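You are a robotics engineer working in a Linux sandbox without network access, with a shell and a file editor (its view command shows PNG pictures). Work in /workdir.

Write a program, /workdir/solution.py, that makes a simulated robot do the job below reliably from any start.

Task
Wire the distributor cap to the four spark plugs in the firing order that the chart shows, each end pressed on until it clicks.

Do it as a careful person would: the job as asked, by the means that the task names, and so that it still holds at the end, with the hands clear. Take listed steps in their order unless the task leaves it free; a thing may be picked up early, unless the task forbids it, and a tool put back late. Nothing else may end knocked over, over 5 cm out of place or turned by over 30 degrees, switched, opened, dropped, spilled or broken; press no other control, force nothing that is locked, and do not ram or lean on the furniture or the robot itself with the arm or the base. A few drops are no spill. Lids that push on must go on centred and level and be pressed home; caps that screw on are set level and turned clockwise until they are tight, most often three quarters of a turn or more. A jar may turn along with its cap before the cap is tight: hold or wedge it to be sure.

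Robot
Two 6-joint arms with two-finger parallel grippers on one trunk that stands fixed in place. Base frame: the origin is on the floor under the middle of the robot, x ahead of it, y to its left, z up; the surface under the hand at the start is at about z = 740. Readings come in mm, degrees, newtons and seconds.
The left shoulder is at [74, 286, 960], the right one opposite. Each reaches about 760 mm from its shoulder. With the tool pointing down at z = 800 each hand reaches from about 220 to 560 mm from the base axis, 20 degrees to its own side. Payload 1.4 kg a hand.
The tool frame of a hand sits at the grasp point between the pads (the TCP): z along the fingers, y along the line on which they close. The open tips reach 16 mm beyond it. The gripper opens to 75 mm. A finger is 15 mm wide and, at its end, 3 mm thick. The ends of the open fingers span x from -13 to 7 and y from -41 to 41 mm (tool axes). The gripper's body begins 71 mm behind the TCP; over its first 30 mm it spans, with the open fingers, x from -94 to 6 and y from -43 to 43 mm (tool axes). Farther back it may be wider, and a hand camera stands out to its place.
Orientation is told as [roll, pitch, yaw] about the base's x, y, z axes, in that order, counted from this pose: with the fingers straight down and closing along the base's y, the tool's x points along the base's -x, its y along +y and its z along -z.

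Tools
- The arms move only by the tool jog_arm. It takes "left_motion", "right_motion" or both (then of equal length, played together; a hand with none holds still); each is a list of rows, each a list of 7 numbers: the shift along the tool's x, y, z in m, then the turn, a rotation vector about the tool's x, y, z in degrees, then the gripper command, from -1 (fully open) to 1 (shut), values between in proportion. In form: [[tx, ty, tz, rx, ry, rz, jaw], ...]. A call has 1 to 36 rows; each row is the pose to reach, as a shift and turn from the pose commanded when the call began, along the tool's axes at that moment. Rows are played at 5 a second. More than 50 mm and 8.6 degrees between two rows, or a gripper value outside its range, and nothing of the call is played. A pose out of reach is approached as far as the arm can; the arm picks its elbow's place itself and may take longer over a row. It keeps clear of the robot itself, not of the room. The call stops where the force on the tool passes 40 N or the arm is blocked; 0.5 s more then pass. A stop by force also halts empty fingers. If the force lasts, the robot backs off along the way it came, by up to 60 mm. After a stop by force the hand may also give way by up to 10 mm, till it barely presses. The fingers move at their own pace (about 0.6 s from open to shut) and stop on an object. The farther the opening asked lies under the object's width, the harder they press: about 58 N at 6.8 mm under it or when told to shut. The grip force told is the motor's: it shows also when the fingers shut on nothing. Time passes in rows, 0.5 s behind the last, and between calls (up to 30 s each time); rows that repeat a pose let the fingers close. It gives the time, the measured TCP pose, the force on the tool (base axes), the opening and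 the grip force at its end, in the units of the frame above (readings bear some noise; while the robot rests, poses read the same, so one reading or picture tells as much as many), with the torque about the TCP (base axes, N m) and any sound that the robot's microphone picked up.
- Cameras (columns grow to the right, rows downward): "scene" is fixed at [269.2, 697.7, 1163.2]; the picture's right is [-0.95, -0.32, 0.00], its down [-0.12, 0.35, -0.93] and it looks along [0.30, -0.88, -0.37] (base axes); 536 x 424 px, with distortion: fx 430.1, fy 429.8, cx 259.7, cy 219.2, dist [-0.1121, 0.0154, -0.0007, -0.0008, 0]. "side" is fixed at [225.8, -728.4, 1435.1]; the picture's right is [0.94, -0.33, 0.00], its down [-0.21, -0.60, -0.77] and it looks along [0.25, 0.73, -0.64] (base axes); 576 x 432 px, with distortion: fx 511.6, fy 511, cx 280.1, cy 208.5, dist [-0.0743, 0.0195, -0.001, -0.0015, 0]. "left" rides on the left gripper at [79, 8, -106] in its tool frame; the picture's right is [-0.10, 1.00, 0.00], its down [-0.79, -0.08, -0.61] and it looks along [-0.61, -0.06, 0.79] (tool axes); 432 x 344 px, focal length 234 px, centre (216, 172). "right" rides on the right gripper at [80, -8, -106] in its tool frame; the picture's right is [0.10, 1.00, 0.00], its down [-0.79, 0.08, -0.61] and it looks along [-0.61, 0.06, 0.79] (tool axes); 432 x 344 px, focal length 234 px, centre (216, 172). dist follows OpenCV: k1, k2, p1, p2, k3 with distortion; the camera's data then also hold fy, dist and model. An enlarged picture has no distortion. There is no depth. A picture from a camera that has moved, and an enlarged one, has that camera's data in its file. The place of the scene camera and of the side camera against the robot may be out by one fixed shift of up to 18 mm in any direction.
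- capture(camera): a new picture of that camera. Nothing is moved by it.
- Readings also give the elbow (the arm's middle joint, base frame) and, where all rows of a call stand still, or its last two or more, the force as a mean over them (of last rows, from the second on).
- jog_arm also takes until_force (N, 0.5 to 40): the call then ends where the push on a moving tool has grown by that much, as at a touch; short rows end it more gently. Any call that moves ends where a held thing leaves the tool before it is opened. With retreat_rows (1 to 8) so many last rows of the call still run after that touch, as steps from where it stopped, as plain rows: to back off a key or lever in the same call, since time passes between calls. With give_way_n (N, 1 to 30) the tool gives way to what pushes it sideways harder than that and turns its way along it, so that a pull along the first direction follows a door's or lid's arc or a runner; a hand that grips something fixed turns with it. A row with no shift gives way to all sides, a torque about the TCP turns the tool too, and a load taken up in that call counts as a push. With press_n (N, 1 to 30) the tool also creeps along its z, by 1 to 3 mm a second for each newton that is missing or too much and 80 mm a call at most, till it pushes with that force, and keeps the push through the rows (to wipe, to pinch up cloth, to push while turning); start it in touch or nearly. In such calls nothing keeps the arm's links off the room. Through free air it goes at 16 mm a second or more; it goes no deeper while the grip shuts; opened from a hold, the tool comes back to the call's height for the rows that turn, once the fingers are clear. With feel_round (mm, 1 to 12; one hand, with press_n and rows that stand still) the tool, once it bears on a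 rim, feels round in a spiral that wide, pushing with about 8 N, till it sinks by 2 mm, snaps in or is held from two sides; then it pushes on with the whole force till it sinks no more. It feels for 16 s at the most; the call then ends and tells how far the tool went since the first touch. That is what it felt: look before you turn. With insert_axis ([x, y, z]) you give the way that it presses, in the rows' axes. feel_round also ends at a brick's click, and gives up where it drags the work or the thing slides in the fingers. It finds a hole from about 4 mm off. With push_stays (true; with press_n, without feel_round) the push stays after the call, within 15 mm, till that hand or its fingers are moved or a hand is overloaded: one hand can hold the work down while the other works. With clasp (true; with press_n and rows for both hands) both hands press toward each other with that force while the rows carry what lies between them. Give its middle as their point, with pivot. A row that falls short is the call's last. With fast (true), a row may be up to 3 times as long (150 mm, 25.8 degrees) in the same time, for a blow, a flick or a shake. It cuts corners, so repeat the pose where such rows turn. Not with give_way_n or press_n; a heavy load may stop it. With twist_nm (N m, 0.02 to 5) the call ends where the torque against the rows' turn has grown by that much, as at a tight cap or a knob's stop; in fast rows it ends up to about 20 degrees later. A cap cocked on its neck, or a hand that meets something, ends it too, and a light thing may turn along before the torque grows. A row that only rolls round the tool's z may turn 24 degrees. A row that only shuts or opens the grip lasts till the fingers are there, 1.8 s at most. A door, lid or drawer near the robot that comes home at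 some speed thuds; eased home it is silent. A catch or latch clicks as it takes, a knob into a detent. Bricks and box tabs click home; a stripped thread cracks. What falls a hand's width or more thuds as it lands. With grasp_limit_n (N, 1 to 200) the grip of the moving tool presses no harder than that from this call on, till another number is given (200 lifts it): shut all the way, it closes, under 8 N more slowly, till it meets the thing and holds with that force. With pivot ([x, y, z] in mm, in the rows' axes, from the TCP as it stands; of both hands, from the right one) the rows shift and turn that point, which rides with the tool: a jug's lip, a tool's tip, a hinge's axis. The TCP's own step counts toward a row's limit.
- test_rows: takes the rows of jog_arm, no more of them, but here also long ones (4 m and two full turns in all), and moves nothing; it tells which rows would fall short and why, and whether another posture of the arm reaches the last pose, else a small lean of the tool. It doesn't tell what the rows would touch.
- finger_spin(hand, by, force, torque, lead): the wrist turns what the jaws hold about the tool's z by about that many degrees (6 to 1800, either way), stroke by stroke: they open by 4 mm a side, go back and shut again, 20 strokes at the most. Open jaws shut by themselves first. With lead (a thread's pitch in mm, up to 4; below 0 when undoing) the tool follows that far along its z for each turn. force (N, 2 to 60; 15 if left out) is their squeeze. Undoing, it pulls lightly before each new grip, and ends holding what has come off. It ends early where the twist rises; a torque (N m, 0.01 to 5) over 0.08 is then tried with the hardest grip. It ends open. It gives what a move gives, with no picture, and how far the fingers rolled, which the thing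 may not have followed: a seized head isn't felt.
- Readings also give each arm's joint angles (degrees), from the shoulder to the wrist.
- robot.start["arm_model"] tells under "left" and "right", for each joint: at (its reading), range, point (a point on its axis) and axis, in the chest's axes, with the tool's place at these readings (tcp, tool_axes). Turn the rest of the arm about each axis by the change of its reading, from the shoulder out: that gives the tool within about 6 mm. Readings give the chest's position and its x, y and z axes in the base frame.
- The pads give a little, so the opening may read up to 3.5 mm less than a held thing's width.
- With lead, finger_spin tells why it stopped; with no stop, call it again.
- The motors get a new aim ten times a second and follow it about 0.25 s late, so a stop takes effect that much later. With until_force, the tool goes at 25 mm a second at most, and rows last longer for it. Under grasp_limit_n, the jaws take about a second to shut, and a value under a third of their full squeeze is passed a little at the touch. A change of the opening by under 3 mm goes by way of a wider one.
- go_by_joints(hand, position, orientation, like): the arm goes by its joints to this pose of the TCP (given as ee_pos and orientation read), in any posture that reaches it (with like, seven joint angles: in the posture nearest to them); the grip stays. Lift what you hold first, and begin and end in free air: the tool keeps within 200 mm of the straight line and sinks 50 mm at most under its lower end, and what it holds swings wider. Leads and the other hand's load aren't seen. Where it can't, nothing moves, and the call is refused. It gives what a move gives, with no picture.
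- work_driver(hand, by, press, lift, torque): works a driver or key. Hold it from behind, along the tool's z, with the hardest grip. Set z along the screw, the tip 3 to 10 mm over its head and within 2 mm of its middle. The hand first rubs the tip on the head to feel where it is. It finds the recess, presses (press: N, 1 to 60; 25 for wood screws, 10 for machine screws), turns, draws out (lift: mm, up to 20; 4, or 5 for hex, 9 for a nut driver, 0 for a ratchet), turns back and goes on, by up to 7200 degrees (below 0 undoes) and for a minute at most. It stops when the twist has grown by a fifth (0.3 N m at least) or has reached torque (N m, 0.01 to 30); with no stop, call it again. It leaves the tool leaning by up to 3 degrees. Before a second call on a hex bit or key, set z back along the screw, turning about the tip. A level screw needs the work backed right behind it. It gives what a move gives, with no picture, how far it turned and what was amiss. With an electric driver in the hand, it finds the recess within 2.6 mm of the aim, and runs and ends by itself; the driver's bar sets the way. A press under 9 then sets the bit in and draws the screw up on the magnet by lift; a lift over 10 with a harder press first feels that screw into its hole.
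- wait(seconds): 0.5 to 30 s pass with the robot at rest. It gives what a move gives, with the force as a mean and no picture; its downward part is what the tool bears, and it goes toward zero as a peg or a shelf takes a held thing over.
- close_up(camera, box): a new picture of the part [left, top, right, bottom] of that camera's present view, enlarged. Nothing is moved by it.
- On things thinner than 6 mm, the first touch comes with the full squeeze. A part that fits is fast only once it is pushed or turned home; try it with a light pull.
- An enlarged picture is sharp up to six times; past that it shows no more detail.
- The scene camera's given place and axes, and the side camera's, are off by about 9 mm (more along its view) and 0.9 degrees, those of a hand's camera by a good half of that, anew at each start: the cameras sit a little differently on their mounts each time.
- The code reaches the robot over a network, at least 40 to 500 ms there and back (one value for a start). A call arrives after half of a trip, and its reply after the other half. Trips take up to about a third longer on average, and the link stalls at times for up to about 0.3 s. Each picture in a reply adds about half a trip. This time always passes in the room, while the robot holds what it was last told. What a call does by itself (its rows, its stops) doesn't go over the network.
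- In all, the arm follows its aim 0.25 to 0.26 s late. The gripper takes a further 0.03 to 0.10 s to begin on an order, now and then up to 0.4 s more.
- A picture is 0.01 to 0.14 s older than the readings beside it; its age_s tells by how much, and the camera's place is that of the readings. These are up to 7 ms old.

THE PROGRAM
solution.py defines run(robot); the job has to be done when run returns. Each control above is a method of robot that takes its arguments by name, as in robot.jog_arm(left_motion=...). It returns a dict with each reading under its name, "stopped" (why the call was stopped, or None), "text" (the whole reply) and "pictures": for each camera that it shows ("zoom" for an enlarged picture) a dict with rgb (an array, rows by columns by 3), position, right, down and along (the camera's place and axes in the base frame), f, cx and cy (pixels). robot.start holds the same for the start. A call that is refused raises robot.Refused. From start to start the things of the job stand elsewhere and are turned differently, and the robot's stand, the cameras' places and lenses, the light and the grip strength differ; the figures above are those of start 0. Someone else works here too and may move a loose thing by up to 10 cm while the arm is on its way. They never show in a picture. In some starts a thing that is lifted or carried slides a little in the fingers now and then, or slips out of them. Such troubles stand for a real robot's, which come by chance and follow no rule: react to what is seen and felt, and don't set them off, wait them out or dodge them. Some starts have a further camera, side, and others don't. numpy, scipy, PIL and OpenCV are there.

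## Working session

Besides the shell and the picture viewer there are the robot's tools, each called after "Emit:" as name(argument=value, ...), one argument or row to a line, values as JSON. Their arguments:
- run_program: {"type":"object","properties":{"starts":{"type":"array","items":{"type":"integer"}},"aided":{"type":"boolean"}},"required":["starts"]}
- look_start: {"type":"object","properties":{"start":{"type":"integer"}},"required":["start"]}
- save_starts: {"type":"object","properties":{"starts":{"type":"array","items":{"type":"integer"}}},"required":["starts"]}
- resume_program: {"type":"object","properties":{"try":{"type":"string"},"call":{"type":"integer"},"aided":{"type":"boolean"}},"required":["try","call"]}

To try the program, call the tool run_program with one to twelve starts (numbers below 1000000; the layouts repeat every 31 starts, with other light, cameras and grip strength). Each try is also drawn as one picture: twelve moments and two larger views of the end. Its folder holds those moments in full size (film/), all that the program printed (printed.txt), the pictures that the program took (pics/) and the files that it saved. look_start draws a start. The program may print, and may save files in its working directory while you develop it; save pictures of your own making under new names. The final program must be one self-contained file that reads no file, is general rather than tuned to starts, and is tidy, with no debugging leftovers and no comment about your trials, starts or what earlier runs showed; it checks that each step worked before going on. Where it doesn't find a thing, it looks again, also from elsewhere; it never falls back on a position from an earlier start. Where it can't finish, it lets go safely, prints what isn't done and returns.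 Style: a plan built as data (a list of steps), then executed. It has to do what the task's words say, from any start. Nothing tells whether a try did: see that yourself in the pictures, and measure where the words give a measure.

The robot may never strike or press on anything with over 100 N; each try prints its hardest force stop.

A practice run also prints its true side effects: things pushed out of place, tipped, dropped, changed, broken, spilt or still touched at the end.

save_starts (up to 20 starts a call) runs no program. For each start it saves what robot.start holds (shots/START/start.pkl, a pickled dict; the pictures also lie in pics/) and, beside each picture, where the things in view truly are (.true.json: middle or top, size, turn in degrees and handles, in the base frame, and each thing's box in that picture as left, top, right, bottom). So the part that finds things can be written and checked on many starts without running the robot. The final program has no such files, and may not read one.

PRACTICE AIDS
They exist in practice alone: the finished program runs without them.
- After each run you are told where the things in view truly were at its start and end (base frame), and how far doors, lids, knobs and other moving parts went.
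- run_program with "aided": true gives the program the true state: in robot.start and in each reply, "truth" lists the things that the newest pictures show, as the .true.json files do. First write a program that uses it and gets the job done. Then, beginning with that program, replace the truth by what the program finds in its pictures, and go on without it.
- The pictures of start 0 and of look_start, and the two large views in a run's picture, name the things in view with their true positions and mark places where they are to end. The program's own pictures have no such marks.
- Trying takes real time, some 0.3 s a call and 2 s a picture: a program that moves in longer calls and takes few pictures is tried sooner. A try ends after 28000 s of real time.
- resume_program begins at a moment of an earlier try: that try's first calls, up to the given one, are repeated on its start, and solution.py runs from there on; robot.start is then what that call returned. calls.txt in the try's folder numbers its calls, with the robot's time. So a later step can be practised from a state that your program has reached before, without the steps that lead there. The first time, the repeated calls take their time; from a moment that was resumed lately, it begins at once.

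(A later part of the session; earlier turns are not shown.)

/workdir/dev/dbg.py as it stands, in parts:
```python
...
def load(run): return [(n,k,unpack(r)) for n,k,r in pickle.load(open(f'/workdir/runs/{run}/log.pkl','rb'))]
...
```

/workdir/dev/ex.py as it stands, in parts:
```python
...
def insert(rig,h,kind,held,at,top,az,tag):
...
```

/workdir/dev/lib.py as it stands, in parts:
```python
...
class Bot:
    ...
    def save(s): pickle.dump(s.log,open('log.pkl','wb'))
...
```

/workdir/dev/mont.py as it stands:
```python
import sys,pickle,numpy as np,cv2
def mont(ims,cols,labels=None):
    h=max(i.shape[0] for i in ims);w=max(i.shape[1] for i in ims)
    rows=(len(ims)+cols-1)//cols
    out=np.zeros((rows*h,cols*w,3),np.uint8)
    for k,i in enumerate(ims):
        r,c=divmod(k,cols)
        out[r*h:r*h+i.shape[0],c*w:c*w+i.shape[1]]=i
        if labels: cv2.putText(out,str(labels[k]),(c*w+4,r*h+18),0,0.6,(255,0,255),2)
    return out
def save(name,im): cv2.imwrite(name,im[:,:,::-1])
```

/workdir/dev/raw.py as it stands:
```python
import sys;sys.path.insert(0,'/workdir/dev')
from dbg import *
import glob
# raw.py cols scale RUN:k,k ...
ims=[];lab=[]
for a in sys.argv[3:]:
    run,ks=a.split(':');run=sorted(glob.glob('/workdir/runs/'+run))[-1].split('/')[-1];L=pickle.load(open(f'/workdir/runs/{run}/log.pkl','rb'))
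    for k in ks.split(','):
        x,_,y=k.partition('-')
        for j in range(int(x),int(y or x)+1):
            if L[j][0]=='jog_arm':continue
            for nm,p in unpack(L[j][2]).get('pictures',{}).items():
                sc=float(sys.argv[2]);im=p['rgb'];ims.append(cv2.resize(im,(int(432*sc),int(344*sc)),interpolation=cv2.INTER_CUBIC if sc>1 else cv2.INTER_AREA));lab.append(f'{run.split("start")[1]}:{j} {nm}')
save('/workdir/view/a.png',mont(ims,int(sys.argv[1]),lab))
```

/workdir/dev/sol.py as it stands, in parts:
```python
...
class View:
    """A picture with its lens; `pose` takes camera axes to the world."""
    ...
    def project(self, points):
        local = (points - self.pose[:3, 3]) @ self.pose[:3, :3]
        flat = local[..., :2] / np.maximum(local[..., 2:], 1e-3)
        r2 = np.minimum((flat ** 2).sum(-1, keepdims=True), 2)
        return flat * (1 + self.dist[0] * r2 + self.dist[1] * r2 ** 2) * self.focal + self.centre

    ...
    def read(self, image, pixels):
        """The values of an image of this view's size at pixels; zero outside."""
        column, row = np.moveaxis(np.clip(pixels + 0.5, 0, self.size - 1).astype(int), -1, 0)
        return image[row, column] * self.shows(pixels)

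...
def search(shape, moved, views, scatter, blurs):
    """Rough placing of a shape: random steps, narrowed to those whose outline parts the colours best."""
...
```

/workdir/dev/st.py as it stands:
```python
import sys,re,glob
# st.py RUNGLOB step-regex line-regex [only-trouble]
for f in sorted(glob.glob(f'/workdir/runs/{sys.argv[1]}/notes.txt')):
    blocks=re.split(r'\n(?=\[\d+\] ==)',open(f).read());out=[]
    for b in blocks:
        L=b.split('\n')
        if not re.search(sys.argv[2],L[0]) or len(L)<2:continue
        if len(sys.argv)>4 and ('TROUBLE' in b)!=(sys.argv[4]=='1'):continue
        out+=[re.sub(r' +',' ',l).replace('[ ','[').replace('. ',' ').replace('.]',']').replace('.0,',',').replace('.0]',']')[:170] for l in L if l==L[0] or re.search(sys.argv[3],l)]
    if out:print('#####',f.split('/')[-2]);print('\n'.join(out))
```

Emit:
run_program(
  starts=[0,1,2,3,5,7,8,9,11,12,15,24],
  aided=true,
)

```text
start 0: the program ran to its end; ended at 331 s after 286 calls; force stops 0; side effects: none; picture: runs/020_start0/film.png
truly, at the start (base frame, mm): ignition lead middle [409.0, 230.0, 745.0]; black lead end middle [307.0, 215.0, 748.0], turned -68.0 degrees; orange lead end middle [325.0, 170.0, 749.0], turned -68.0 degrees; ignition lead middle [391.0, 90.0, 745.0]; black lead end middle [289.0, 99.0, 748.0], turned -83.0 degrees; orange lead end middle [295.0, 51.0, 749.0], turned -83.0 degrees; ignition lead middle [431.0, -266.0, 745.0]; black lead end middle [348.0, -205.0, 748.0], turned -113.0 degrees; orange lead end middle [330.0, -249.0, 749.0], turned -113.0 degrees; ignition lead middle [594.0, -353.0, 745.0]; black lead end middle [491.0, -350.0, 748.0], turned -78.0 degrees; orange lead end middle [502.0, -397.0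, 749.0], turned -78.0 degrees
truly, at the end (base frame, mm): ignition lead middle [455.0, -68.0, 895.0]; black lead end middle [528.0, -88.0, 883.0], turned -171.0 degrees; orange lead end middle [418.0, 11.0, 824.0], turned -114.0 degrees; ignition lead middle [487.0, -105.0, 939.0]; black lead end middle [574.0, -43.0, 883.0], turned -163.0 degrees; orange lead end middle [417.0, -143.0, 824.0], turned -103.0 degrees; ignition lead middle [464.0, -80.0, 945.0]; black lead end middle [528.0, -42.0, 883.0], turned -106.0 degrees; orange lead end middle [418.0, -91.0, 824.0], turned -70.0 degrees; ignition lead middle [496.0, -50.0, 942.0]; black lead end middle [574.0, -88.0, 883.0], turned -6.0 degrees; orange lead end middle [422.0, -40.0, 829.0], turned 36.0 degrees
enter 2 orange: the board was not recognised from close by
press 2 orange: the orange end did not click
line_up 2 orange: the orange end is not seen in the left hand
line_up 2 orange: the orange end is not seen in the left hand
line_up 2 orange: the orange end is not seen in the left hand
line_up 2 orange: the orange end is not seen in the left hand
line_up 2 orange: the orange end is not seen in the left hand
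line_up 2 orange: the orange end is not seen in the left hand
line_up 2 orange: the orange end is not seen in the left hand
Not wired: cylinder 2

start 1: the program ran to its end; ended at 304 s after 259 calls; force stops 2, the hardest at 52 N; side effects: none; picture: runs/020_start1/film.png
truly, at the start (base frame, mm): ignition lead middle [536.0, 225.0, 745.0]; black lead end middle [433.0, 232.0, 748.0], turned -80.0 degrees; orange lead end middle [442.0, 185.0, 749.0], turned -80.0 degrees; ignition lead middle [353.0, 98.0, 745.0]; black lead end middle [251.0, 87.0, 748.0], turned -73.0 degrees; orange lead end middle [266.0, 41.0, 749.0], turned -73.0 degrees; ignition lead middle [369.0, -231.0, 745.0]; black lead end middle [270.0, -201.0, 748.0], turned -93.0 degrees; orange lead end middle [268.0, -249.0, 749.0], turned -93.0 degrees; ignition lead middle [428.0, -385.0, 745.0]; black lead end middle [357.0, -310.0, 748.0], turned -123.0 degrees; orange lead end middle [331.0, -351.0, 749.0], turned -123.0 degrees
truly, at the end (base frame, mm): ignition lead middle [404.0, -50.0, 935.0]; black lead end middle [478.0, -88.0, 883.0], turned -174.0 degrees; orange lead end middle [369.0, 12.0, 825.0], turned -143.0 degrees; ignition lead middle [443.0, -107.0, 939.0]; black lead end middle [524.0, -43.0, 883.0], turned -178.0 degrees; orange lead end middle [368.0, -143.0, 824.0], turned -90.0 degrees; ignition lead middle [416.0, -83.0, 943.0]; black lead end middle [478.0, -42.0, 883.0], turned -107.0 degrees; orange lead end middle [367.0, -91.0, 824.0], turned -39.0 degrees; ignition lead middle [567.0, -66.0, 963.0]; black lead end middle [525.0, -88.0, 883.0], turned -1.0 degrees; orange lead end middle [573.0, -66.0, 851.0], turned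 2.0 degrees
let_go 2: stopped in row 3 (left hand): the force on the tool passed its limit at 52 N (the readings are from after the stop); the commanded pose is now the measured one
All four leads are on.

start 2: the program ran to its end; ended at 402 s after 320 calls; force stops 0; side effects: none; picture: runs/020_start2/film.png
truly, at the start (base frame, mm): ignition lead middle [539.0, 211.0, 745.0]; black lead end middle [437.0, 223.0, 748.0], turned -83.0 degrees; orange lead end middle [443.0, 175.0, 749.0], turned -83.0 degrees; ignition lead middle [531.0, 113.0, 745.0]; black lead end middle [430.0, 136.0, 748.0], turned -89.0 degrees; orange lead end middle [432.0, 88.0, 749.0], turned -89.0 degrees; ignition lead middle [407.0, -212.0, 747.0]; black lead end middle [316.0, -157.0, 748.0], turned -95.0 degrees; orange lead end middle [313.0, -204.0, 749.0], turned -95.0 degrees; ignition lead middle [413.0, -305.0, 745.0]; black lead end middle [310.0, -317.0, 748.0], turned -70.0 degrees; orange lead end middle [327.0, -362.0, 749.0], turned -70.0 degrees
truly, at the end (base frame, mm): ignition lead middle [484.0, -57.0, 943.0]; black lead end middle [574.0, -88.0, 883.0], turned -157.0 degrees; orange lead end middle [417.0, -39.0, 824.0], turned 125.0 degrees; ignition lead middle [461.0, -29.0, 944.0]; black lead end middle [529.0, -88.0, 883.0], turned -174.0 degrees; orange lead end middle [418.0, 12.0, 824.0], turned 127.0 degrees; ignition lead middle [490.0, -116.0, 933.0]; black lead end middle [574.0, -43.0, 883.0], turned -148.0 degrees; orange lead end middle [417.0, -143.0, 824.0], turned -71.0 degrees; ignition lead middle [468.0, -82.0, 945.0]; black lead end middle [529.0, -42.0, 883.0], turned -105.0 degrees; orange lead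 end middle [417.0, -91.0, 824.0], turned -72.0 degrees
enter 4 black: the board was not recognised from close by
enter 4 black: the board was not recognised from close by
All four leads are on.

start 3: the program ran to its end; ended at 360 s after 302 calls; force stops 0; side effects: ig lead b does not stay where it was left; picture: runs/020_start3/film.png
truly, at the start (base frame, mm): ignition lead middle [323.0, 126.0, 745.0]; black lead end middle [249.0, 198.0, 748.0], turned -120.0 degrees; orange lead end middle [225.0, 156.0, 749.0], turned -121.0 degrees; ignition lead middle [506.0, 170.0, 745.0]; black lead end middle [404.0, 165.0, 748.0], turned -73.0 degrees; orange lead end middle [418.0, 119.0, 749.0], turned -73.0 degrees; ignition lead middle [320.0, -278.0, 745.0]; black lead end middle [227.0, -231.0, 748.0], turned -103.0 degrees; orange lead end middle [217.0, -278.0, 749.0], turned -103.0 degrees; ignition lead middle [328.0, -371.0, 745.0]; black lead end middle [230.0, -339.0, 748.0], turned -94.0 degrees; orange lead end middle [227.0, -387.0, 749.0], turned -95.0 degrees
truly, at the end (base frame, mm): ignition lead middle [352.0, -39.0, 916.0]; black lead end middle [428.0, -87.0, 883.0], turned -164.0 degrees; orange lead end middle [319.0, 13.0, 824.0], turned -149.0 degrees; ignition lead middle [396.0, -110.0, 937.0]; black lead end middle [474.0, -42.0, 883.0], turned -178.0 degrees; orange lead end middle [317.0, -143.0, 824.0], turned -53.0 degrees; ignition lead middle [369.0, -83.0, 943.0]; black lead end middle [429.0, -42.0, 883.0], turned -109.0 degrees; orange lead end middle [317.0, -91.0, 824.0], turned -24.0 degrees; ignition lead middle [510.0, -83.0, 969.0]; black lead end middle [475.0, -88.0, 883.0],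 turned -5.0 degrees; orange lead end middle [504.0, -92.0, 862.0], turned -5.0 degrees
enter 2 orange: the arm would meet the robot's body
press 2 orange: the orange end did not click
press 2 orange: the orange end did not click
line_up 2 orange: the orange end is not seen in the left hand
line_up 2 orange: the orange end is not seen in the left hand
line_up 2 orange: the orange end is not seen in the left hand
line_up 2 orange: the orange end is not seen in the left hand
line_up 2 orange: the orange end is not seen in the left hand
line_up 2 orange: the orange end is not seen in the left hand
Not wired: cylinder 2

start 5: the program ran to its end; ended at 459 s after 395 calls; force stops 0; side effects: none; picture: runs/020_start5/film.png
truly, at the start (base frame, mm): ignition lead middle [345.0, 96.0, 745.0]; black lead end middle [250.0, 137.0, 748.0], turned -100.0 degrees; orange lead end middle [242.0, 90.0, 749.0], turned -100.0 degrees; ignition lead middle [479.0, 12.0, 745.0]; black lead end middle [380.0, 40.0, 748.0], turned -92.0 degrees; orange lead end middle [379.0, -8.0, 749.0], turned -92.0 degrees; ignition lead middle [355.0, -304.0, 751.0]; black lead end middle [266.0, -248.0, 749.0], turned -102.0 degrees; orange lead end middle [257.0, -295.0, 749.0], turned -102.0 degrees; ignition lead middle [390.0, -497.0, 745.0]; black lead end middle [325.0, -416.0, 748.0], turned -128.0 degrees; orange lead end middle [296.0, -454.0, 749.0], turned -128.0 degrees
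truly, at the end (base frame, mm): ignition lead middle [402.0, -170.0, 890.0]; black lead end middle [478.0, -188.0, 883.0], turned -167.0 degrees; orange lead end middle [368.0, -87.0, 824.0], turned -112.0 degrees; ignition lead middle [442.0, -215.0, 936.0]; black lead end middle [524.0, -143.0, 883.0], turned -172.0 degrees; orange lead end middle [368.0, -243.0, 824.0], turned -76.0 degrees; ignition lead middle [411.0, -189.0, 939.0]; black lead end middle [479.0, -142.0, 883.0], turned -109.0 degrees; orange lead end middle [368.0, -191.0, 824.0], turned -39.0 degrees; ignition lead middle [440.0, -151.0, 938.0]; black lead end middle [524.0, -188.0, 883.0], turned -12.0 degrees; orange lead end middle [369.0, -139.0, 825.0], turned 19.0 degrees
enter 3 black: the board was not recognised from close by
enter 3 black: the board was not recognised from close by
enter 3 black: the board was not recognised from close by
enter 3 black: the board was not recognised from close by
enter 3 black: the board was not recognised from close by
enter 3 black: the board was not recognised from close by
line_up 3 black: the black end sits badly in the left hand
enter 2 orange: the orange end did not find its post
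line_up 2 orange: the orange end is not seen in the left hand
All four leads are on.

start 7: the program ran to its end; ended at 362 s after 289 calls; force stops 0; side effects: none; picture: runs/020_start7/film.png
truly, at the start (base frame, mm): ignition lead middle [333.0, 204.0, 745.0]; black lead end middle [237.0, 243.0, 748.0], turned -99.0 degrees; orange lead end middle [230.0, 196.0, 749.0], turned -99.0 degrees; ignition lead middle [433.0, 100.0, 745.0]; black lead end middle [342.0, 137.0, 748.0], turned -104.0 degrees; orange lead end middle [333.0, 119.0, 749.0], turned -117.0 degrees; ignition lead middle [437.0, -304.0, 751.0]; black lead end middle [404.0, -201.0, 755.0], turned -146.0 degrees; orange lead end middle [332.0, -267.0, 749.0], turned -124.0 degrees; ignition lead middle [428.0, -321.0, 747.0]; black lead end middle [326.0, -308.0, 753.0], turned -82.0 degrees; orange lead end middle [334.0, -370.0, 749.0], turned -76.0 degrees
truly, at the end (base frame, mm): ignition lead middle [363.0, -44.0, 901.0]; black lead end middle [428.0, -87.0, 883.0], turned -175.0 degrees; orange lead end middle [320.0, 12.0, 824.0], turned -157.0 degrees; ignition lead middle [385.0, -57.0, 943.0]; black lead end middle [474.0, -88.0, 883.0], turned -144.0 degrees; orange lead end middle [317.0, -39.0, 824.0], turned 132.0 degrees; ignition lead middle [396.0, -107.0, 937.0]; black lead end middle [474.0, -42.0, 883.0], turned -122.0 degrees; orange lead end middle [318.0, -143.0, 824.0], turned -25.0 degrees; ignition lead middle [368.0, -83.0, 942.0]; black lead end middle [429.0, -42.0, 883.0], turned -94.0 degrees; orange lead end middle [317.0, -91.0, 824.0], turned -21.0 degrees
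pick_up 1: stopped in row 1 (left hand): the held thing left the tool; the commanded pose is now the measured one
All four leads are on.

start 8: the program ran to its end; ended at 395 s after 285 calls; force stops 0; side effects: none; picture: runs/020_start8/film.png
truly, at the start (base frame, mm): ignition lead middle [480.0, 133.0, 745.0]; black lead end middle [384.0, 169.0, 748.0], turned -97.0 degrees; orange lead end middle [378.0, 121.0, 749.0], turned -97.0 degrees; ignition lead middle [420.0, -35.0, 751.0]; black lead end middle [322.0, -15.0, 749.0], turned -94.0 degrees; orange lead end middle [319.0, -63.0, 749.0], turned -93.0 degrees; ignition lead middle [562.0, -389.0, 745.0]; black lead end middle [473.0, -337.0, 748.0], turned -107.0 degrees; orange lead end middle [460.0, -382.0, 749.0], turned -107.0 degrees; ignition lead middle [439.0, -331.0, 753.0]; black lead end middle [342.0, -358.0, 749.0], turned -62.0 degrees; orange lead end middle [364.0, -400.0, 749.0], turned -62.0 degrees
truly, at the end (base frame, mm): ignition lead middle [453.0, -160.0, 920.0]; black lead end middle [528.0, -188.0, 883.0], turned -169.0 degrees; orange lead end middle [419.0, -88.0, 824.0], turned -115.0 degrees; ignition lead middle [490.0, -152.0, 943.0]; black lead end middle [574.0, -188.0, 883.0], turned -154.0 degrees; orange lead end middle [417.0, -139.0, 824.0], turned 137.0 degrees; ignition lead middle [494.0, -205.0, 939.0]; black lead end middle [574.0, -143.0, 883.0], turned -113.0 degrees; orange lead end middle [419.0, -242.0, 824.0], turned -66.0 degrees; ignition lead middle [458.0, -175.0, 946.0]; black lead end middle [528.0, -142.0, 883.0], turned -115.0 degrees; orange lead end middle [417.0, -191.0, 824.0], turned -65.0 degrees
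All four leads are on.

start 9: the program ran to its end; ended at 499 s after 385 calls; force stops 0; side effects: none; picture: runs/020_start9/film.png
truly, at the start (base frame, mm): ignition lead middle [358.0, 189.0, 745.0]; black lead end middle [282.0, 249.0, 748.0], turned -125.0 degrees; orange lead end middle [255.0, 209.0, 749.0], turned -125.0 degrees; ignition lead middle [488.0, 109.0, 745.0]; black lead end middle [390.0, 142.0, 748.0], turned -95.0 degrees; orange lead end middle [386.0, 94.0, 749.0], turned -95.0 degrees; ignition lead middle [448.0, -232.0, 745.0]; black lead end middle [345.0, -235.0, 748.0], turned -75.0 degrees; orange lead end middle [359.0, -280.0, 749.0], turned -75.0 degrees; ignition lead middle [396.0, -302.0, 745.0]; black lead end middle [291.0, -319.0, 748.0], turned -58.0 degrees; orange lead end middle [317.0, -357.0, 749.0], turned -58.0 degrees
truly, at the end (base frame, mm): ignition lead middle [394.0, -13.0, 904.0]; black lead end middle [428.0, -88.0, 883.0], turned -167.0 degrees; orange lead end middle [318.0, 12.0, 824.0], turned -157.0 degrees; ignition lead middle [488.0, 109.0, 745.0]; black lead end middle [390.0, 141.0, 748.0], turned -94.0 degrees; orange lead end middle [386.0, 94.0, 749.0], turned -95.0 degrees; ignition lead middle [438.0, -276.0, 748.0]; black lead end middle [355.0, -207.0, 749.0], turned -113.0 degrees; orange lead end middle [328.0, -295.0, 750.0], turned -94.0 degrees; ignition lead middle [394.0, -306.0, 745.0]; black lead end middle [294.0, -338.0, 749.0], turned -51.0 degrees; orange lead end middle [316.0, -358.0, 749.0], turned -59.0 degrees
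enter 3 black: the black end did not find its post
press 3 black: the black end did not click
enter 3 black: the black end did not find its post
enter 3 black: the black end did not find its post
enter 3 black: the black end did not find its post
enter 3 black: the black end did not find its post
enter 3 black: the black end did not find its post
enter 3 black: the black end did not find its post
enter 3 black: the black end did not find its post
Not wired: cylinder 3, 4, 2

start 11: the program ran to its end; ended at 620 s after 440 calls; force stops 0; side effects: none; picture: runs/020_start11/film.png
truly, at the start (base frame, mm): ignition lead middle [298.0, 167.0, 745.0]; black lead end middle [209.0, 218.0, 748.0], turned -106.0 degrees; orange lead end middle [195.0, 172.0, 749.0], turned -107.0 degrees; ignition lead middle [416.0, 100.0, 746.0]; black lead end middle [332.0, 153.0, 749.0], turned -114.0 degrees; orange lead end middle [312.0, 109.0, 749.0], turned -115.0 degrees; ignition lead middle [348.0, -234.0, 745.0]; black lead end middle [244.0, -225.0, 749.0], turned -82.0 degrees; orange lead end middle [254.0, -272.0, 749.0], turned -82.0 degrees; ignition lead middle [446.0, -379.0, 745.0]; black lead end middle [372.0, -307.0, 748.0], turned -121.0 degrees; orange lead end middle [348.0, -348.0, 749.0], turned -121.0 degrees
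truly, at the end (base frame, mm): ignition lead middle [395.0, -115.0, 935.0]; black lead end middle [474.0, -43.0, 883.0], turned -176.0 degrees; orange lead end middle [317.0, -143.0, 824.0], turned -53.0 degrees; ignition lead middle [361.0, -32.0, 943.0]; black lead end middle [428.0, -87.0, 883.0], turned -169.0 degrees; orange lead end middle [318.0, 12.0, 824.0], turned -160.0 degrees; ignition lead middle [371.0, -82.0, 942.0]; black lead end middle [429.0, -42.0, 883.0], turned -107.0 degrees; orange lead end middle [317.0, -91.0, 824.0], turned -20.0 degrees; ignition lead middle [393.0, -62.0, 944.0]; black lead end middle [475.0, -88.0, 883.0], turned -2.0 degrees; orange lead end middle [322.0, -41.0, 829.0], turned 30.0 degrees
share 2: the orange end is not seen well from close by
press 2 orange: the orange end did not click
press 2 orange: the orange end did not click
press 2 orange: the orange end did not click
press 2 orange: the orange end did not click
press 2 orange: the orange end did not click
enter 2 orange: the orange end did not find its post
press 2 orange: the orange end did not click
press 2 orange: the orange end did not click
Not wired: cylinder 2

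start 12: the program ran to its end; ended at 306 s after 250 calls; force stops 0; side effects: ig lead a is still touched; ig lead is still touched; picture: runs/020_start12/film.png
truly, at the start (base frame, mm): ignition lead middle [430.0, 209.0, 745.0]; black lead end middle [328.0, 222.0, 748.0], turned -84.0 degrees; orange lead end middle [333.0, 175.0, 749.0], turned -84.0 degrees; ignition lead middle [416.0, 107.0, 745.0]; black lead end middle [316.0, 95.0, 748.0], turned -70.0 degrees; orange lead end middle [323.0, 69.0, 749.0], turned -80.0 degrees; ignition lead middle [395.0, -168.0, 775.0]; black lead end middle [307.0, -130.0, 749.0], turned -67.0 degrees; orange lead end middle [325.0, -174.0, 749.0], turned -68.0 degrees; ignition lead middle [576.0, -367.0, 745.0]; black lead end middle [476.0, -341.0, 748.0], turned -91.0 degrees; orange lead end middle [476.0, -388.0, 749.0], turned -91.0 degrees
truly, at the end (base frame, mm): ignition lead middle [459.0, -40.0, 942.0]; black lead end middle [529.0, -88.0, 883.0], turned -169.0 degrees; orange lead end middle [418.0, 12.0, 824.0], turned -115.0 degrees; ignition lead middle [415.0, 108.0, 745.0]; black lead end middle [316.0, 95.0, 748.0], turned -69.0 degrees; orange lead end middle [323.0, 68.0, 749.0], turned -80.0 degrees; ignition lead middle [470.0, -122.0, 1085.0]; black lead end middle [455.0, -36.0, 1062.0], turned -74.0 degrees; orange lead end middle [459.0, -96.0, 996.0], turned -79.0 degrees; ignition lead middle [576.0, -367.0, 745.0]; black lead end middle [476.0, -341.0, 748.0], turned -91.0 degrees; orange lead end middle [476.0, -388.0, 749.0], turned -91.0 degrees; firing order chart middle [803.0, 18.0, 873.0], turned -87.0 degrees
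share 3: the orange end is not seen well from close by
share 3: the orange end is not seen well from close by
share 3: the orange end is not seen well from close by
share 3: the orange end is not seen well from close by
share 3: the orange end is not seen well from close by
share 3: the orange end is not seen well from close by
share 3: the orange end is not seen well from close by
share 3: the orange end is not seen well from close by
share 3: the orange end is not seen well from close by
Not wired: cylinder 3, 4, 2

start 15: the program ran to its end; ended at 534 s after 408 calls; force stops 0; side effects: none; picture: runs/020_start15/film.png
truly, at the start (base frame, mm): ignition lead middle [346.0, 182.0, 753.0]; black lead end middle [275.0, 255.0, 749.0], turned -121.0 degrees; orange lead end middle [250.0, 214.0, 749.0], turned -122.0 degrees; ignition lead middle [451.0, 192.0, 745.0]; black lead end middle [355.0, 154.0, 748.0], turned -55.0 degrees; orange lead end middle [383.0, 115.0, 749.0], turned -55.0 degrees; ignition lead middle [301.0, -205.0, 748.0]; black lead end middle [201.0, -169.0, 748.0], turned -81.0 degrees; orange lead end middle [210.0, -216.0, 749.0], turned -80.0 degrees; ignition lead middle [357.0, -407.0, 745.0]; black lead end middle [279.0, -340.0, 749.0], turned -117.0 degrees; orange lead end middle [257.0, -384.0, 749.0], turned -117.0 degrees
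truly, at the end (base frame, mm): ignition lead middle [350.0, -25.0, 916.0]; black lead end middle [427.0, -87.0, 883.0], turned -165.0 degrees; orange lead end middle [316.0, 13.0, 824.0], turned -160.0 degrees; ignition lead middle [392.0, -105.0, 940.0]; black lead end middle [474.0, -42.0, 883.0], turned -174.0 degrees; orange lead end middle [318.0, -143.0, 824.0], turned -60.0 degrees; ignition lead middle [376.0, -107.0, 927.0]; black lead end middle [429.0, -42.0, 883.0], turned -113.0 degrees; orange lead end middle [318.0, -91.0, 824.0], turned -35.0 degrees; ignition lead middle [443.0, 137.0, 748.0]; black lead end middle [418.0, 14.0, 758.0], turned 146.0 degrees; orange lead end middle [315.0, 161.0, 749.0], turned 97.0 degrees
pick_up 4: stopped in row 11 (left hand): the held thing left the tool; the commanded pose is now the measured one
enter 2 orange: the orange end is not seen in the left hand
enter 2 orange: the orange end is not seen in the left hand
enter 2 orange: the orange end is not seen in the left hand
enter 2 orange: the arm would meet the robot's body
enter 2 orange: the arm would meet the robot's body
enter 2 orange: the arm would meet the robot's body
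enter 2 orange: the arm would meet the robot's body
enter 2 orange: the arm would meet the robot's body
enter 2 orange: the arm would meet the robot's body
Not wired: cylinder 2

start 24: the program ran to its end; ended at 365 s after 290 calls; force stops 0; side effects: none; picture: runs/020_start24/film.png
truly, at the start (base frame, mm): ignition lead middle [424.0, 272.0, 745.0]; black lead end middle [328.0, 233.0, 748.0], turned -54.0 degrees; orange lead end middle [357.0, 194.0, 749.0], turned -54.0 degrees; ignition lead middle [413.0, 55.0, 770.0]; black lead end middle [329.0, 101.0, 750.0], turned -108.0 degrees; orange lead end middle [317.0, 49.0, 749.0], turned -109.0 degrees; ignition lead middle [428.0, -313.0, 745.0]; black lead end middle [348.0, -248.0, 748.0], turned -115.0 degrees; orange lead end middle [327.0, -291.0, 749.0], turned -116.0 degrees; ignition lead middle [596.0, -286.0, 745.0]; black lead end middle [495.0, -308.0, 750.0], turned -63.0 degrees; orange lead end middle [518.0, -354.0, 749.0], turned -63.0 degrees
truly, at the end (base frame, mm): ignition lead middle [458.0, -38.0, 942.0]; black lead end middle [528.0, -87.0, 883.0], turned -167.0 degrees; orange lead end middle [418.0, 12.0, 824.0], turned -117.0 degrees; ignition lead middle [510.0, 138.0, 761.0]; black lead end middle [428.0, 157.0, 750.0], turned -78.0 degrees; orange lead end middle [410.0, 79.0, 751.0], turned -76.0 degrees; ignition lead middle [469.0, -85.0, 945.0]; black lead end middle [528.0, -42.0, 883.0], turned -115.0 degrees; orange lead end middle [419.0, -91.0, 825.0], turned -72.0 degrees; ignition lead middle [596.0, -286.0, 745.0]; black lead end middle [494.0, -306.0, 749.0], turned -65.0 degrees; orange lead end middle [518.0, -354.0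, 749.0], turned -63.0 degrees
pick_up 4: stopped in row 1 (left hand): the held thing left the tool; the commanded pose is now the measured one
enter 4 orange: the orange end did not find its post
share 4: the hanging orange end was not seen
share 4: the hanging orange end was not seen
share 4: the hanging orange end was not seen
share 4: the hanging orange end was not seen
share 4: the hanging orange end was not seen
share 4: the hanging orange end was not seen
share 4: the hanging orange end was not seen
Not wired: cylinder 4, 2
```

```bash
cd /workdir && python3 dev/st.py '020_start[01]' "\(2,|recover|give" '.' | cut -c1-190 | grep -v "ends \|minimise" | head -170
```

```text
##### 020_start0
[186] == pick_up (2,) t 217.7
[201] chose right black [-57 -285.1 9.1] heading 19 cost 1.6
[203] room [25 23]
[206] locate look_closely 0.92 step [-3.9 0.3 -0.4 -0.3 1.9 -0 ] at [488.1 -349.1 751.9] axis [0.98, 0.21, -0.02]
[209] shut right black middle in tool [-0.3 -1 8.8]
[210] width 15.8 slant 78
[212] == share (2,) t 248.8
[214] expect [409.8 77 939.9] [0.15, 0.4, 0.9] true [('b', [361, 26, 1031], 50), ('o', [409, 82, 944], 23)]
[215] locate find_hanging_end 0.69 step [-1 20.3 -3.8 -0.4 3.1 -0 ] at [416.1 72.5 941.7] axis [0.25, 0.25, 0.94]
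[216] locate find_hanging_end 1.0 step [3.4 1.5 3.5 -2.4 -0.6 0 ] at [410.6 82.9 943.9] axis [0.16, 0.41, 0.9]
[216] tri [408.8 80.1 939.5] [0.15, 0.37, 0.92] tilt 23 miss 9.1
[216] found [408.8 80.1 939.5] [0.15, 0.37, 0.92]
[219] locate look_closely 0.73 step [-2.5 -2.5 -0.2 -0.7 0.1 0 ] at [410.2 77 940.3] axis [0.14, 0.37, 0.92]
[222] locate look_closely 0.68 step [-0.8 0.8 0.6 0.6 -0.3 0 ] at [409.2 76.9 941.2] axis [0.14, 0.37, 0.92]
[225] locate look_closely 0.76 step [-0.6 1.3 -0.5 -0.4 0.2 0 ] at [407.7 76.7 940.9] axis [0.14, 0.37, 0.92]
[225] shut left orange middle in tool [-0.2 -0.8 -0.6]
[226] width 16.3 slant 69
[226] == carry (2,) t 264.8
[228] == line_up (2, 'black') t 271.2
[230] sight right Shape True 0.73 [-1.4 -1 0.2 -0 -0.5 -0 ]
[230] locate line_up 0.8 step [-0.3 0.3 0.9 -0.1 -1.6 -0 ] at [571.1 -88.5 919 ] axis [-0.01, -0.03, 1]
[230] held [-1.1 0.3 8.2] slant 77 tip [1.4 2.3 26.2] true ([572, -87, 921], 2) bearing 84
[230] == line_up (2, 'orange') t 271.2
[232] sight left Shape True 0.53 [0.1 0.1 -1.3 0.2 0.3 0.3]
[232] locate line_up 0.45 step [-0.8 -0.2 0.1 0.5 -0.7 0 ] at [414.8 -53.7 889.9] axis [-0.05, 0.06, 1]
[232] held [0 -0.2 -1.4] slant 68 tip [9.8 -13.2 48.1] true ([417, -91, 824], 1) bearing -25
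[232] == enter (2, 'black') t 271.2
[235] sight right Shape True 0.55 [-1.6 0.3 -0.6 0.1 -0.3 -0 ]
[235] locate line_up 0.74 step [0 0 0 0 0.2 -0 ] at [573.4 -89.7 900.7] axis [0, -0, 1]
[235] held [-1.1 0.4 8.3] slant 77 tip [-0 0 7.8] true ([575, -89, 903], 1) bearing 84
[236] tip [-0.5 -0.2 -5.8]
[236] == enter (2, 'orange') t 277.5
[239] sight left Shape False 0.24 [-2.2 2 0 -0.5 -0.3 -0.2]
[239] held [0 -0.2 -1.4] slant 68 tip [-9.3 9.6 -6.9] true ([414, -24, 836], 4) bearing -25
[239] TROUBLE enter (2, 'orange') the board was not recognised from close by
[242] == line_up (2, 'black') t 286.4
[244] sight right Shape True 0.65 [-0.9 0.1 0 0.1 -0.3 -0 ]
[244] locate line_up 0.76 step [-0.3 -0 -0.2 -0.1 -0.3 0 ] at [573.5 -88.3 924.5] axis [-0.01, -0, 1]
[244] held [-0.9 0.3 8 ] slant 77 tip [0.4 -0.7 31.4] true ([528, -88, 883], 4) bearing 84
[244] == line_up (2, 'orange') t 286.4
[246] sight left Shape True 0.64 [-0.6 0.4 -1.1 0.1 0 0.1]
[246] locate line_up 0.61 step [0.1 0.1 -0.1 0.6 -0.5 0 ] at [420.1 -53 897.5] axis [-0.07, 0.07, 0.99]
[246] held [0 -0.1 -1.2] slant 68 tip [15.1 -10.5 55.4] true ([418, 12, 824], 5) bearing -25
[246] == enter (2, 'black') t 286.4
[249] sight right Shape True 0.53 [-1 0.1 -0.4 0 -0.3 -0 ]
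[249] locate line_up 0.8 step [0.4 0 0.2 0.1 -0.1 0 ] at [573.4 -87.2 901.2] axis [-0.01, -0.01, 1]
[249] held [-1.2 0.4 8.4] slant 77 tip [1.2 -0.2 8.2] true ([575, -88, 903], 1) bearing 84
[250] tip [-0.1 -0.1 -5.1]
[250] == enter (2, 'orange') t 292.9
[253] sight left Shape True 0.36 [-2.4 0.1 -0.7 0.2 0.4 -0.1]
[253] locate line_up 0.62 step [-1.2 0.2 -0.2 -0.1 -0.7 -0 ] at [414.9 -43.7 859 ] axis [-0.04, 0.04, 1]
[253] held [0.6 0.1 -2.2] slant 67 tip [5.7 -4.1 17.2] true ([420, -44, 861], 2) bearing -25
[254] tip [-1.7 1.5 -7.3]
[254] == press (2, 'black') t 298.5
[254] tip [0.6 0.2 -5.2]
[254] force [0 0 -19]
[255] !! None | heard snap | w 16.3 15.6
[256] SEATED black [1 0.4 -12.5]
[258] sight right Shape True 0.44 [-0.5 0 -0.5 -0.1 -0.3 0.1]
[258] locate line_up 0.25 step [1.7 -0.4 1.2 -0.5 2.5 0 ] at [573.3 -85.2 881.7] axis [-0.01, 0.04, 1]
[258] held [-1.2 0.4 8.4] slant 77 tip [0.4 -0.2 -12.6] true ([575, -88, 883], 1) bearing 84
[258] the black end is not seen in the right hand
[258] == press (2, 'orange') t 301.9
[258] tip [-2.2 1 -7.8]
[258] force [0 -0 -19]
[259] !! stopped in row 6 (left hand): the arm was blocked; the commanded pose is now the measured one | heard None | w 16.3 15.6
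[260] force [0 -0 -24]
[261] !! stopped in row 8 (left hand): the arm was blocked; the commanded pose is now the measured one | heard None | w 16.3 15.6
[262] force [0 -0 -29]
[263] !! stopped in row 8 (left hand): the arm was blocked; the commanded pose is now the measured one | heard None | w 16.3 15.6
[265] tip [3.6 -2.9 -13.3]
[265] TROUBLE press (2, 'orange') the orange end did not click
[265] == line_up (2, 'orange') t 314.4
[267] sight left Shape True 0.4 [-4 1.7 -0.3 -0.2 -0.1 -0.4]
[267] locate line_up 0.11 step [-0.3 -0.1 3.6 -0.2 -0.6 -0 ] at [413.7 -41.4 831.9] axis [-0.01, 0.01, 1]
[267] held [0.6 0.1 -2.2] slant 67 tip [3.7 0.3 -15.6] true ([421, -41, 829], 11) bearing -25
[267] TROUBLE line_up (2, 'orange') the orange end is not seen in the left hand
[267] == line_up (2, 'orange') t 314.4
[269] sight left Shape True 0.39 [-3.7 1.7 -0.7 -0.1 0 -0.3]
[269] locate line_up 0.16 step [-0.7 -0.1 3.5 -0.3 -0.7 -0 ] at [413.4 -40.4 831.7] axis [-0.01, 0.01, 1]
[269] held [0.6 0.1 -2.2] slant 67 tip [3.8 0.4 -15.7] true ([421, -41, 829], 11) bearing -25
[269] TROUBLE line_up (2, 'orange') the orange end is not seen in the left hand
[269] == line_up (2, 'orange') t 314.4
[271] sight left Shape True 0.39 [-3.1 1.5 -0.6 -0.1 -0 -0.3]
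[271] locate line_up 0.16 step [-0.6 -0.2 3.8 -0.1 -0.6 -0 ] at [413.4 -39.9 831.8] axis [-0.01, 0.01, 1]
[271] held [0.6 0.1 -2.2] slant 67 tip [3.7 0.4 -15.7] true ([421, -41, 829], 11) bearing -25
[271] TROUBLE line_up (2, 'orange') the orange end is not seen in the left hand
[271] == line_up (2, 'orange') t 314.4
[273] sight left Shape True 0.42 [-3.1 1.5 -0.7 0 0.1 -0.2]
[273] locate line_up 0.2 step [0.9 -0.1 3.9 -0.4 -1.4 -0 ] at [414.8 -40 831.9] axis [-0.02, 0.02, 1]
[273] held [0.6 0.1 -2.2] slant 67 tip [3.7 0.4 -15.7] true ([421, -41, 829], 11) bearing -25
[273] TROUBLE line_up (2, 'orange') the orange end is not seen in the left hand
[273] == line_up (2, 'orange') t 314.4
[275] sight left Shape True 0.42 [-2.7 1.4 -0.7 -0 0.1 -0.2]
[275] locate line_up 0.13 step [0.1 0.5 0.3 -0.3 0.1 0 ] at [414.4 -38.8 828.4] axis [0, 0.01, 1]
[275] held [0.6 0.1 -2.2] slant 67 tip [3.7 0.4 -15.7] true ([421, -41, 829], 11) bearing -25
[275] TROUBLE line_up (2, 'orange') the orange end is not seen in the left hand
[275] == line_up (2, 'orange') t 314.4
[277] sight left Shape True 0.4 [-2.5 1.4 -0.6 0 0.1 -0.2]
[277] locate line_up 0.2 step [0.6 -0.2 4.2 -0.1 -0.5 0 ] at [414.6 -39.3 832.2] axis [-0.01, 0.01, 1]
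[277] held [0.6 0.1 -2.2] slant 67 tip [3.6 0.4 -15.7] true ([421, -41, 829], 11) bearing -25
[277] TROUBLE line_up (2, 'orange') the orange end is not seen in the left hand
[277] == line_up (2, 'orange') t 314.4
[279] sight left Shape True 0.4 [-2.3 1.2 -0.7 0 0.1 -0.2]
[279] locate line_up 0.14 step [-1 -0.2 3.6 -0.2 -1.3 -0 ] at [413.1 -38.4 831.6] axis [-0.02, 0.01, 1]
[279] held [0.6 0.1 -2.2] slant 67 tip [3.6 0.5 -15.8] true ([421, -41, 829], 11) bearing -25
[279] TROUBLE line_up (2, 'orange') the orange end is not seen in the left hand
[279] == give_up () t 314.4
[283] END t 331.1
##### 020_start1
[190] == pick_up (2,) t 214.8
[196] chose right black [-146.2 -246.2 8.5] heading -31 cost 0.0
[198] room [25 23]
[201] locate look_closely 0.85 step [0.4 1.9 -0.6 0.2 1 -0 ] at [366.4 -305.3 745.9] axis [0.86, -0.52, -0.01]
[204] shut right black middle in tool [-4.2 -1.2 9.6]
[205] width 15.7 slant 62
[207] == share (2,) t 235.7
[209] expect [364.3 85.2 904.3] [0.21, 0.35, 0.91] true [('b', [303, 40, 988], 48), ('o', [361, 86, 902], 24)]
[210] locate find_hanging_end 0.82 step [-1.5 1.6 3.8 2 -1 -0 ] at [371.4 85.4 897.4] axis [0.12, 0.5, 0.86]
[211] locate find_hanging_end 0.97 step [10.2 1.1 -1.7 -2 0.3 -0 ] at [367 94 899.5] axis [0.23, 0.38, 0.89]
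[211] tri [365.9 93.6 895.9] [0.22, 0.36, 0.91] tilt 25 miss 6.7
[211] found [365.9 93.6 895.9] [0.22, 0.36, 0.91]
[214] locate look_closely 0.83 step [-5.5 -6.4 -0.1 -0 -0.6 -0 ] at [368.6 86 898.1] axis [0.22, 0.35, 0.91]
[217] locate look_closely 0.81 step [-0 0.1 1.3 -0.3 0 0 ] at [368.7 86.5 899.3] axis [0.21, 0.36, 0.91]
[220] locate look_closely 0.75 step [0.1 2.3 -0.2 0.2 -0.2 0 ] at [366.8 87.7 899 ] axis [0.21, 0.35, 0.91]
[220] shut left orange middle in tool [-0 -0.5 -0.3]
[221] width 16.4 slant 69
[221] == carry (2,) t 251.7
[223] == line_up (2, 'black') t 258.5
[225] sight right Shape True 0.7 [-0.7 0.1 -1.1 0.1 -0.1 -0.2]
[225] locate line_up 0.68 step [-0.8 0.2 0.7 -0.2 -0 -0 ] at [530.8 -81.1 918 ] axis [0, 0, 1]
[225] held [-4.4 0.2 8.5] slant 62 tip [1.1 1.5 25.7] true ([524, -42, 883], 2) bearing 84
[225] == line_up (2, 'orange') t 258.5
[227] sight left Shape True 0.65 [0.9 -0.2 -0 0.1 0.3 -0.3]
[227] locate line_up 0.61 step [0.9 -0.3 0.3 0.1 0.3 -0 ] at [375.1 -51.7 889.6] axis [-0.03, 0.06, 1]
[227] held [-0.7 -0.3 0.4] slant 69 tip [11.3 -14.4 48.3] true ([369, 14, 824], 7) bearing -31
[227] == enter (2, 'black') t 258.5
[230] sight right Shape True 0.62 [-0.4 0.1 -0.9 0.1 -0.2 -0 ]
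[230] locate line_up 0.6 step [-0.7 0.1 -0.1 0 0.2 0 ] at [532 -82.6 900.8] axis [-0, -0, 1]
[230] held [-4 0.2 7.9] slant 62 tip [0.2 0 8.6] true ([525, -90, 903], 0) bearing 84
[231] tip [1.6 0.3 -5.3]
[231] == enter (2, 'orange') t 264.8
[234] sight left Shape True 0.53 [-0.6 1.1 2.5 0.3 -0 -0.7]
[234] locate line_up 0.56 step [-0.4 -0 -0 0.1 -0.8 -0 ] at [369.5 -23.5 834.2] axis [0.01, -0.04, 1]
[234] held [-0.5 -0.3 0.1] slant 68 tip [-11.3 10.9 -8.1] true ([361, -24, 836], 4) bearing -31
[235] tip [-6.2 7.6 -9.5]
[235] == press (2, 'black') t 270.3
[235] tip [1.1 -0 -6.1]
[235] force [0 0 -19]
[236] !! None | heard snap | w 16.4 15.7
[237] SEATED black [2.2 0.1 -12.7]
[239] sight right Shape True 0.61 [-0.6 -0.2 -0.6 -0 -0 0 ]
[239] locate line_up 0.4 step [2 0 0.6 0 -0.5 -0 ] at [532.4 -78.7 880.3] axis [0, -0.02, 1]
[239] held [-5.5 0.3 9.4] slant 62 tip [4.4 0.3 -11.9] true ([525, -88, 882], 0) bearing 84
[239] == press (2, 'orange') t 273.2
[239] tip [-6 7.8 -9.4]
[239] force [0 -0 -19]
[240] !! stopped in row 6 (left hand): the arm was blocked; the commanded pose is now the measured one | heard None | w 16.4 15.7
[241] force [0.9 -0.3 -24 ]
[242] !! stopped in row 8 (left hand): the arm was blocked (hand on something outside); the commanded pose is now the measured one | heard None | w 16.4 15.7
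[243] force [5.6 -2.1 -29 ]
[244] !! stopped in row 8 (left hand): the arm was blocked; the commanded pose is now the measured one | heard None | w 16.8 15.7
[246] tip [-9.3 16.1 -25.9]
[247] SEATED orange [-9.4 16.2 -26 ]
[249] sight left Shape True 0.44 [-0.5 0.9 -0 -0.2 -0.5 -0.6]
[249] locate line_up 0.6 step [-1.4 0.2 3.8 -0.9 -1.7 -0 ] at [373.1 -18.8 819.8] axis [0.01, -0.01, 1]
[249] held [-3.5 -0.1 -2.6] slant 67 tip [-8.1 16.9 -22.9] true ([367, -19, 822], 1) bearing -31
[249] == let_go (2,) t 287.3
[252] !! stopped in row 3 (left hand): the force on the tool passed its limit at 50 N (the readings are from after the stop); the commanded pose is now the measured one |
```

```bash
cd /workdir && python3 dev/raw.py 3 1.2 020_start0:231,238,245,252 020_start1:226,233; ls runs/020_start1 runs/020_start1/film
```

```text
runs/020_start1:
calls.txt
cases.pkl
d007_001_board.jpg
d009_002_board.jpg
d011_003_board.jpg
d014_004_board.jpg
d016_005_board.jpg
d018_006_board.jpg
d030_007_look_closely.jpg
d040_008_find_hanging_end.jpg
d040_009_find_hanging_end.jpg
d040_010_find_hanging_end.jpg
d040_011_find_hanging_end.jpg
d041_012_find_hanging_end.jpg
d044_013_look_closely.jpg
d047_014_look_closely.jpg
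d050_015_look_closely.jpg
d055_016_board.jpg
d055_017_line_up.jpg
d057_018_board.jpg
d057_019_line_up.jpg
d060_020_board.jpg
d060_021_line_up.jpg
d064_022_board.jpg
d064_023_line_up.jpg
d069_024_board.jpg
d069_025_line_up.jpg
d073_026_board.jpg
d073_027_line_up.jpg
d076_028_after_let_go.jpg
d087_029_look_closely.jpg
d097_030_find_hanging_end.jpg
d097_031_find_hanging_end.jpg
d098_032_find_hanging_end.jpg
d098_033_find_hanging_end.jpg
d098_034_find_hanging_end.jpg
d101_035_look_closely.jpg
d104_036_look_closely.jpg
d107_037_look_closely.jpg
d112_038_board.jpg
d112_039_line_up.jpg
d114_040_board.jpg
d114_041_line_up.jpg
d117_042_board.jpg
d117_043_line_up.jpg
d121_044_board.jpg
d121_045_line_up.jpg
d126_046_board.jpg
d126_047_line_up.jpg
d130_048_board.jpg
d130_049_line_up.jpg
d133_050_after_let_go.jpg
d144_051_look_closely.jpg
d154_052_find_hanging_end.jpg
d155_053_find_hanging_end.jpg
d158_054_look_closely.jpg
d161_055_look_closely.jpg
d164_056_look_closely.jpg
d169_057_board.jpg
d169_058_line_up.jpg
d171_059_board.jpg
d171_060_line_up.jpg
d174_061_board.jpg
d174_062_line_up.jpg
d178_063_board.jpg
d178_064_line_up.jpg
d183_065_board.jpg
d183_066_line_up.jpg
d187_067_board.jpg
d187_068_line_up.jpg
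d190_069_after_let_go.jpg
d201_070_look_closely.jpg
d210_071_find_hanging_end.jpg
d211_072_find_hanging_end.jpg
d214_073_look_closely.jpg
d217_074_look_closely.jpg
d220_075_look_closely.jpg
d225_076_board.jpg
d225_077_line_up.jpg
d227_078_board.jpg
d227_079_line_up.jpg
d230_080_board.jpg
d230_081_line_up.jpg
d234_082_board.jpg
d234_083_line_up.jpg
d239_084_board.jpg
d239_085_line_up.jpg
d249_086_board.jpg
d249_087_line_up.jpg
d254_088_after_let_go.jpg
film
film.png
log.pkl
notes.txt
pics
printed.txt
sol_used.txt
solution.py

runs/020_start1/film:
00_0s.png
01_12s.png
02_37s.png
03_57s.png
04_77s.png
05_95s.png
06_122s.png
07_146s.png
08_174s.png
09_204s.png
10_261s.png
11_304s.png
```

View /workdir/view/a.png

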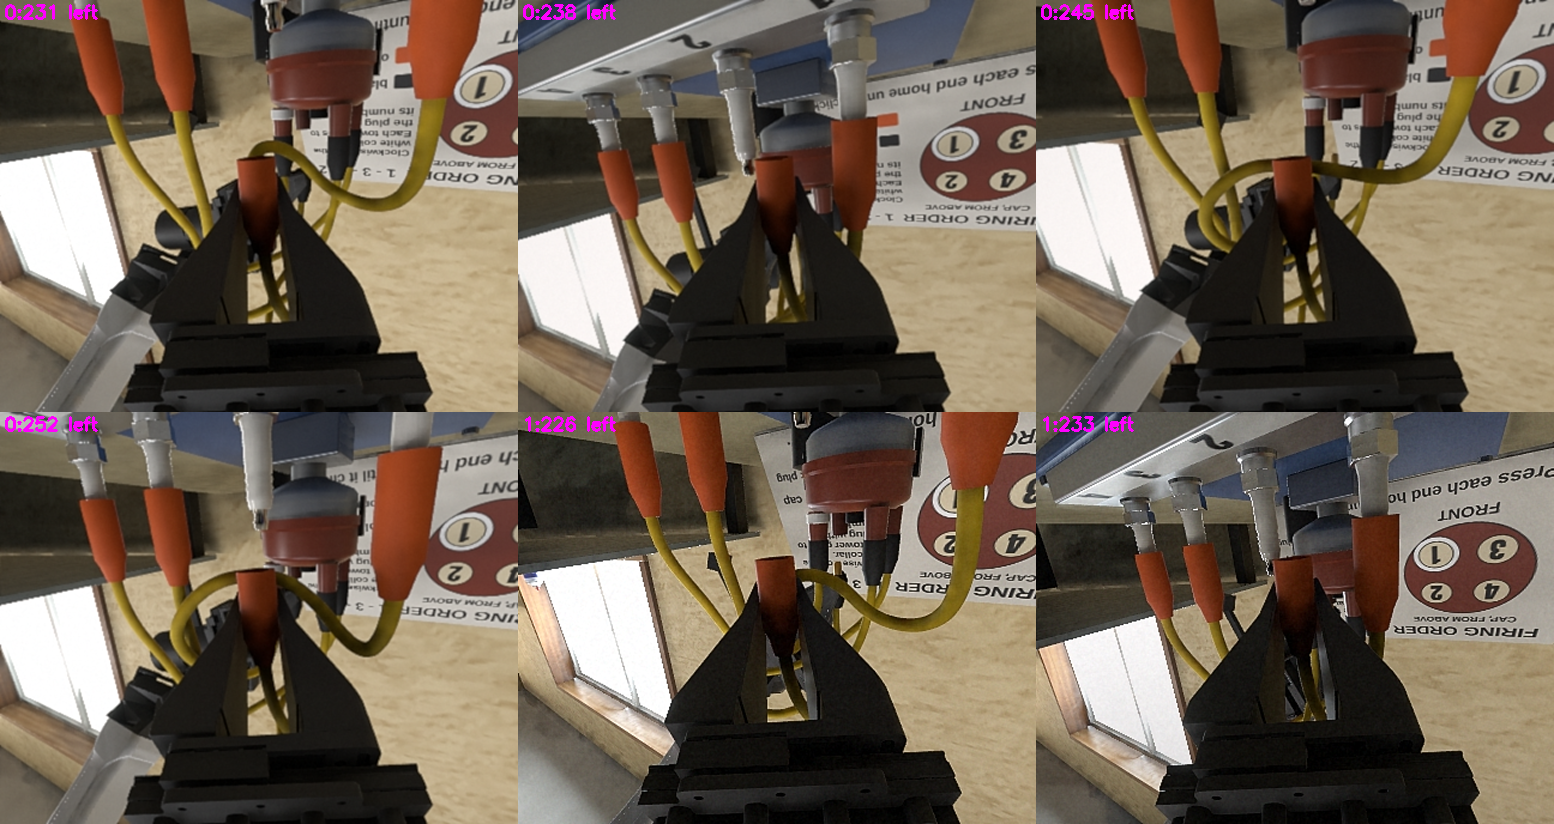

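```bash
cd /workdir && python3 - <<'EOF'
import sys,glob,re;sys.path.insert(0,'/workdir/dev')
from dbg import *
ims=[];lab=[]
for s in (0,1,2,3,5,7,8,9,11,15):
    fs=sorted(glob.glob(f'runs/020_start{s}/d*after_let_go.jpg'))
    f=fs[min(2,len(fs)-1)]
    im=cv2.imread(f)[:,:,::-1]
    L=load(f'020_start{s}');P=L[0][2]['pictures'];p=P['side' if 'side' in P else 'scene']
    v=View(p);T=open(f'runs/020_start{s}/notes.txt').read();b=np.array(list(map(float,re.search(r'board \[(.*?)\]',T)[1].split())))
    c=v.project(b[:3]+[-60,0,130]).astype(int)
    x0,y0=max(c[0]-90,0),max(c[1]-80,0)
    ims.append(cv2.resize(im[y0:y0+160,x0:x0+180],(396,352),interpolation=cv2.INTER_CUBIC));lab.append(str(s))
save('view/a.png',mont(ims,4,lab))
print([t for t in L[0][2]['truth'] if 'ignition' in t['name']][0])
EOF
```

```text
{'name': 'ignition lead', 'centre': [346.0, 182.0, 753.0], 'corners': [[404.0, 175.0, 756.0], [293.0, 244.0, 748.0], [268.0, 203.0, 749.0], [379.0, 131.0, 759.0]], 'top_z': 759.0}
```

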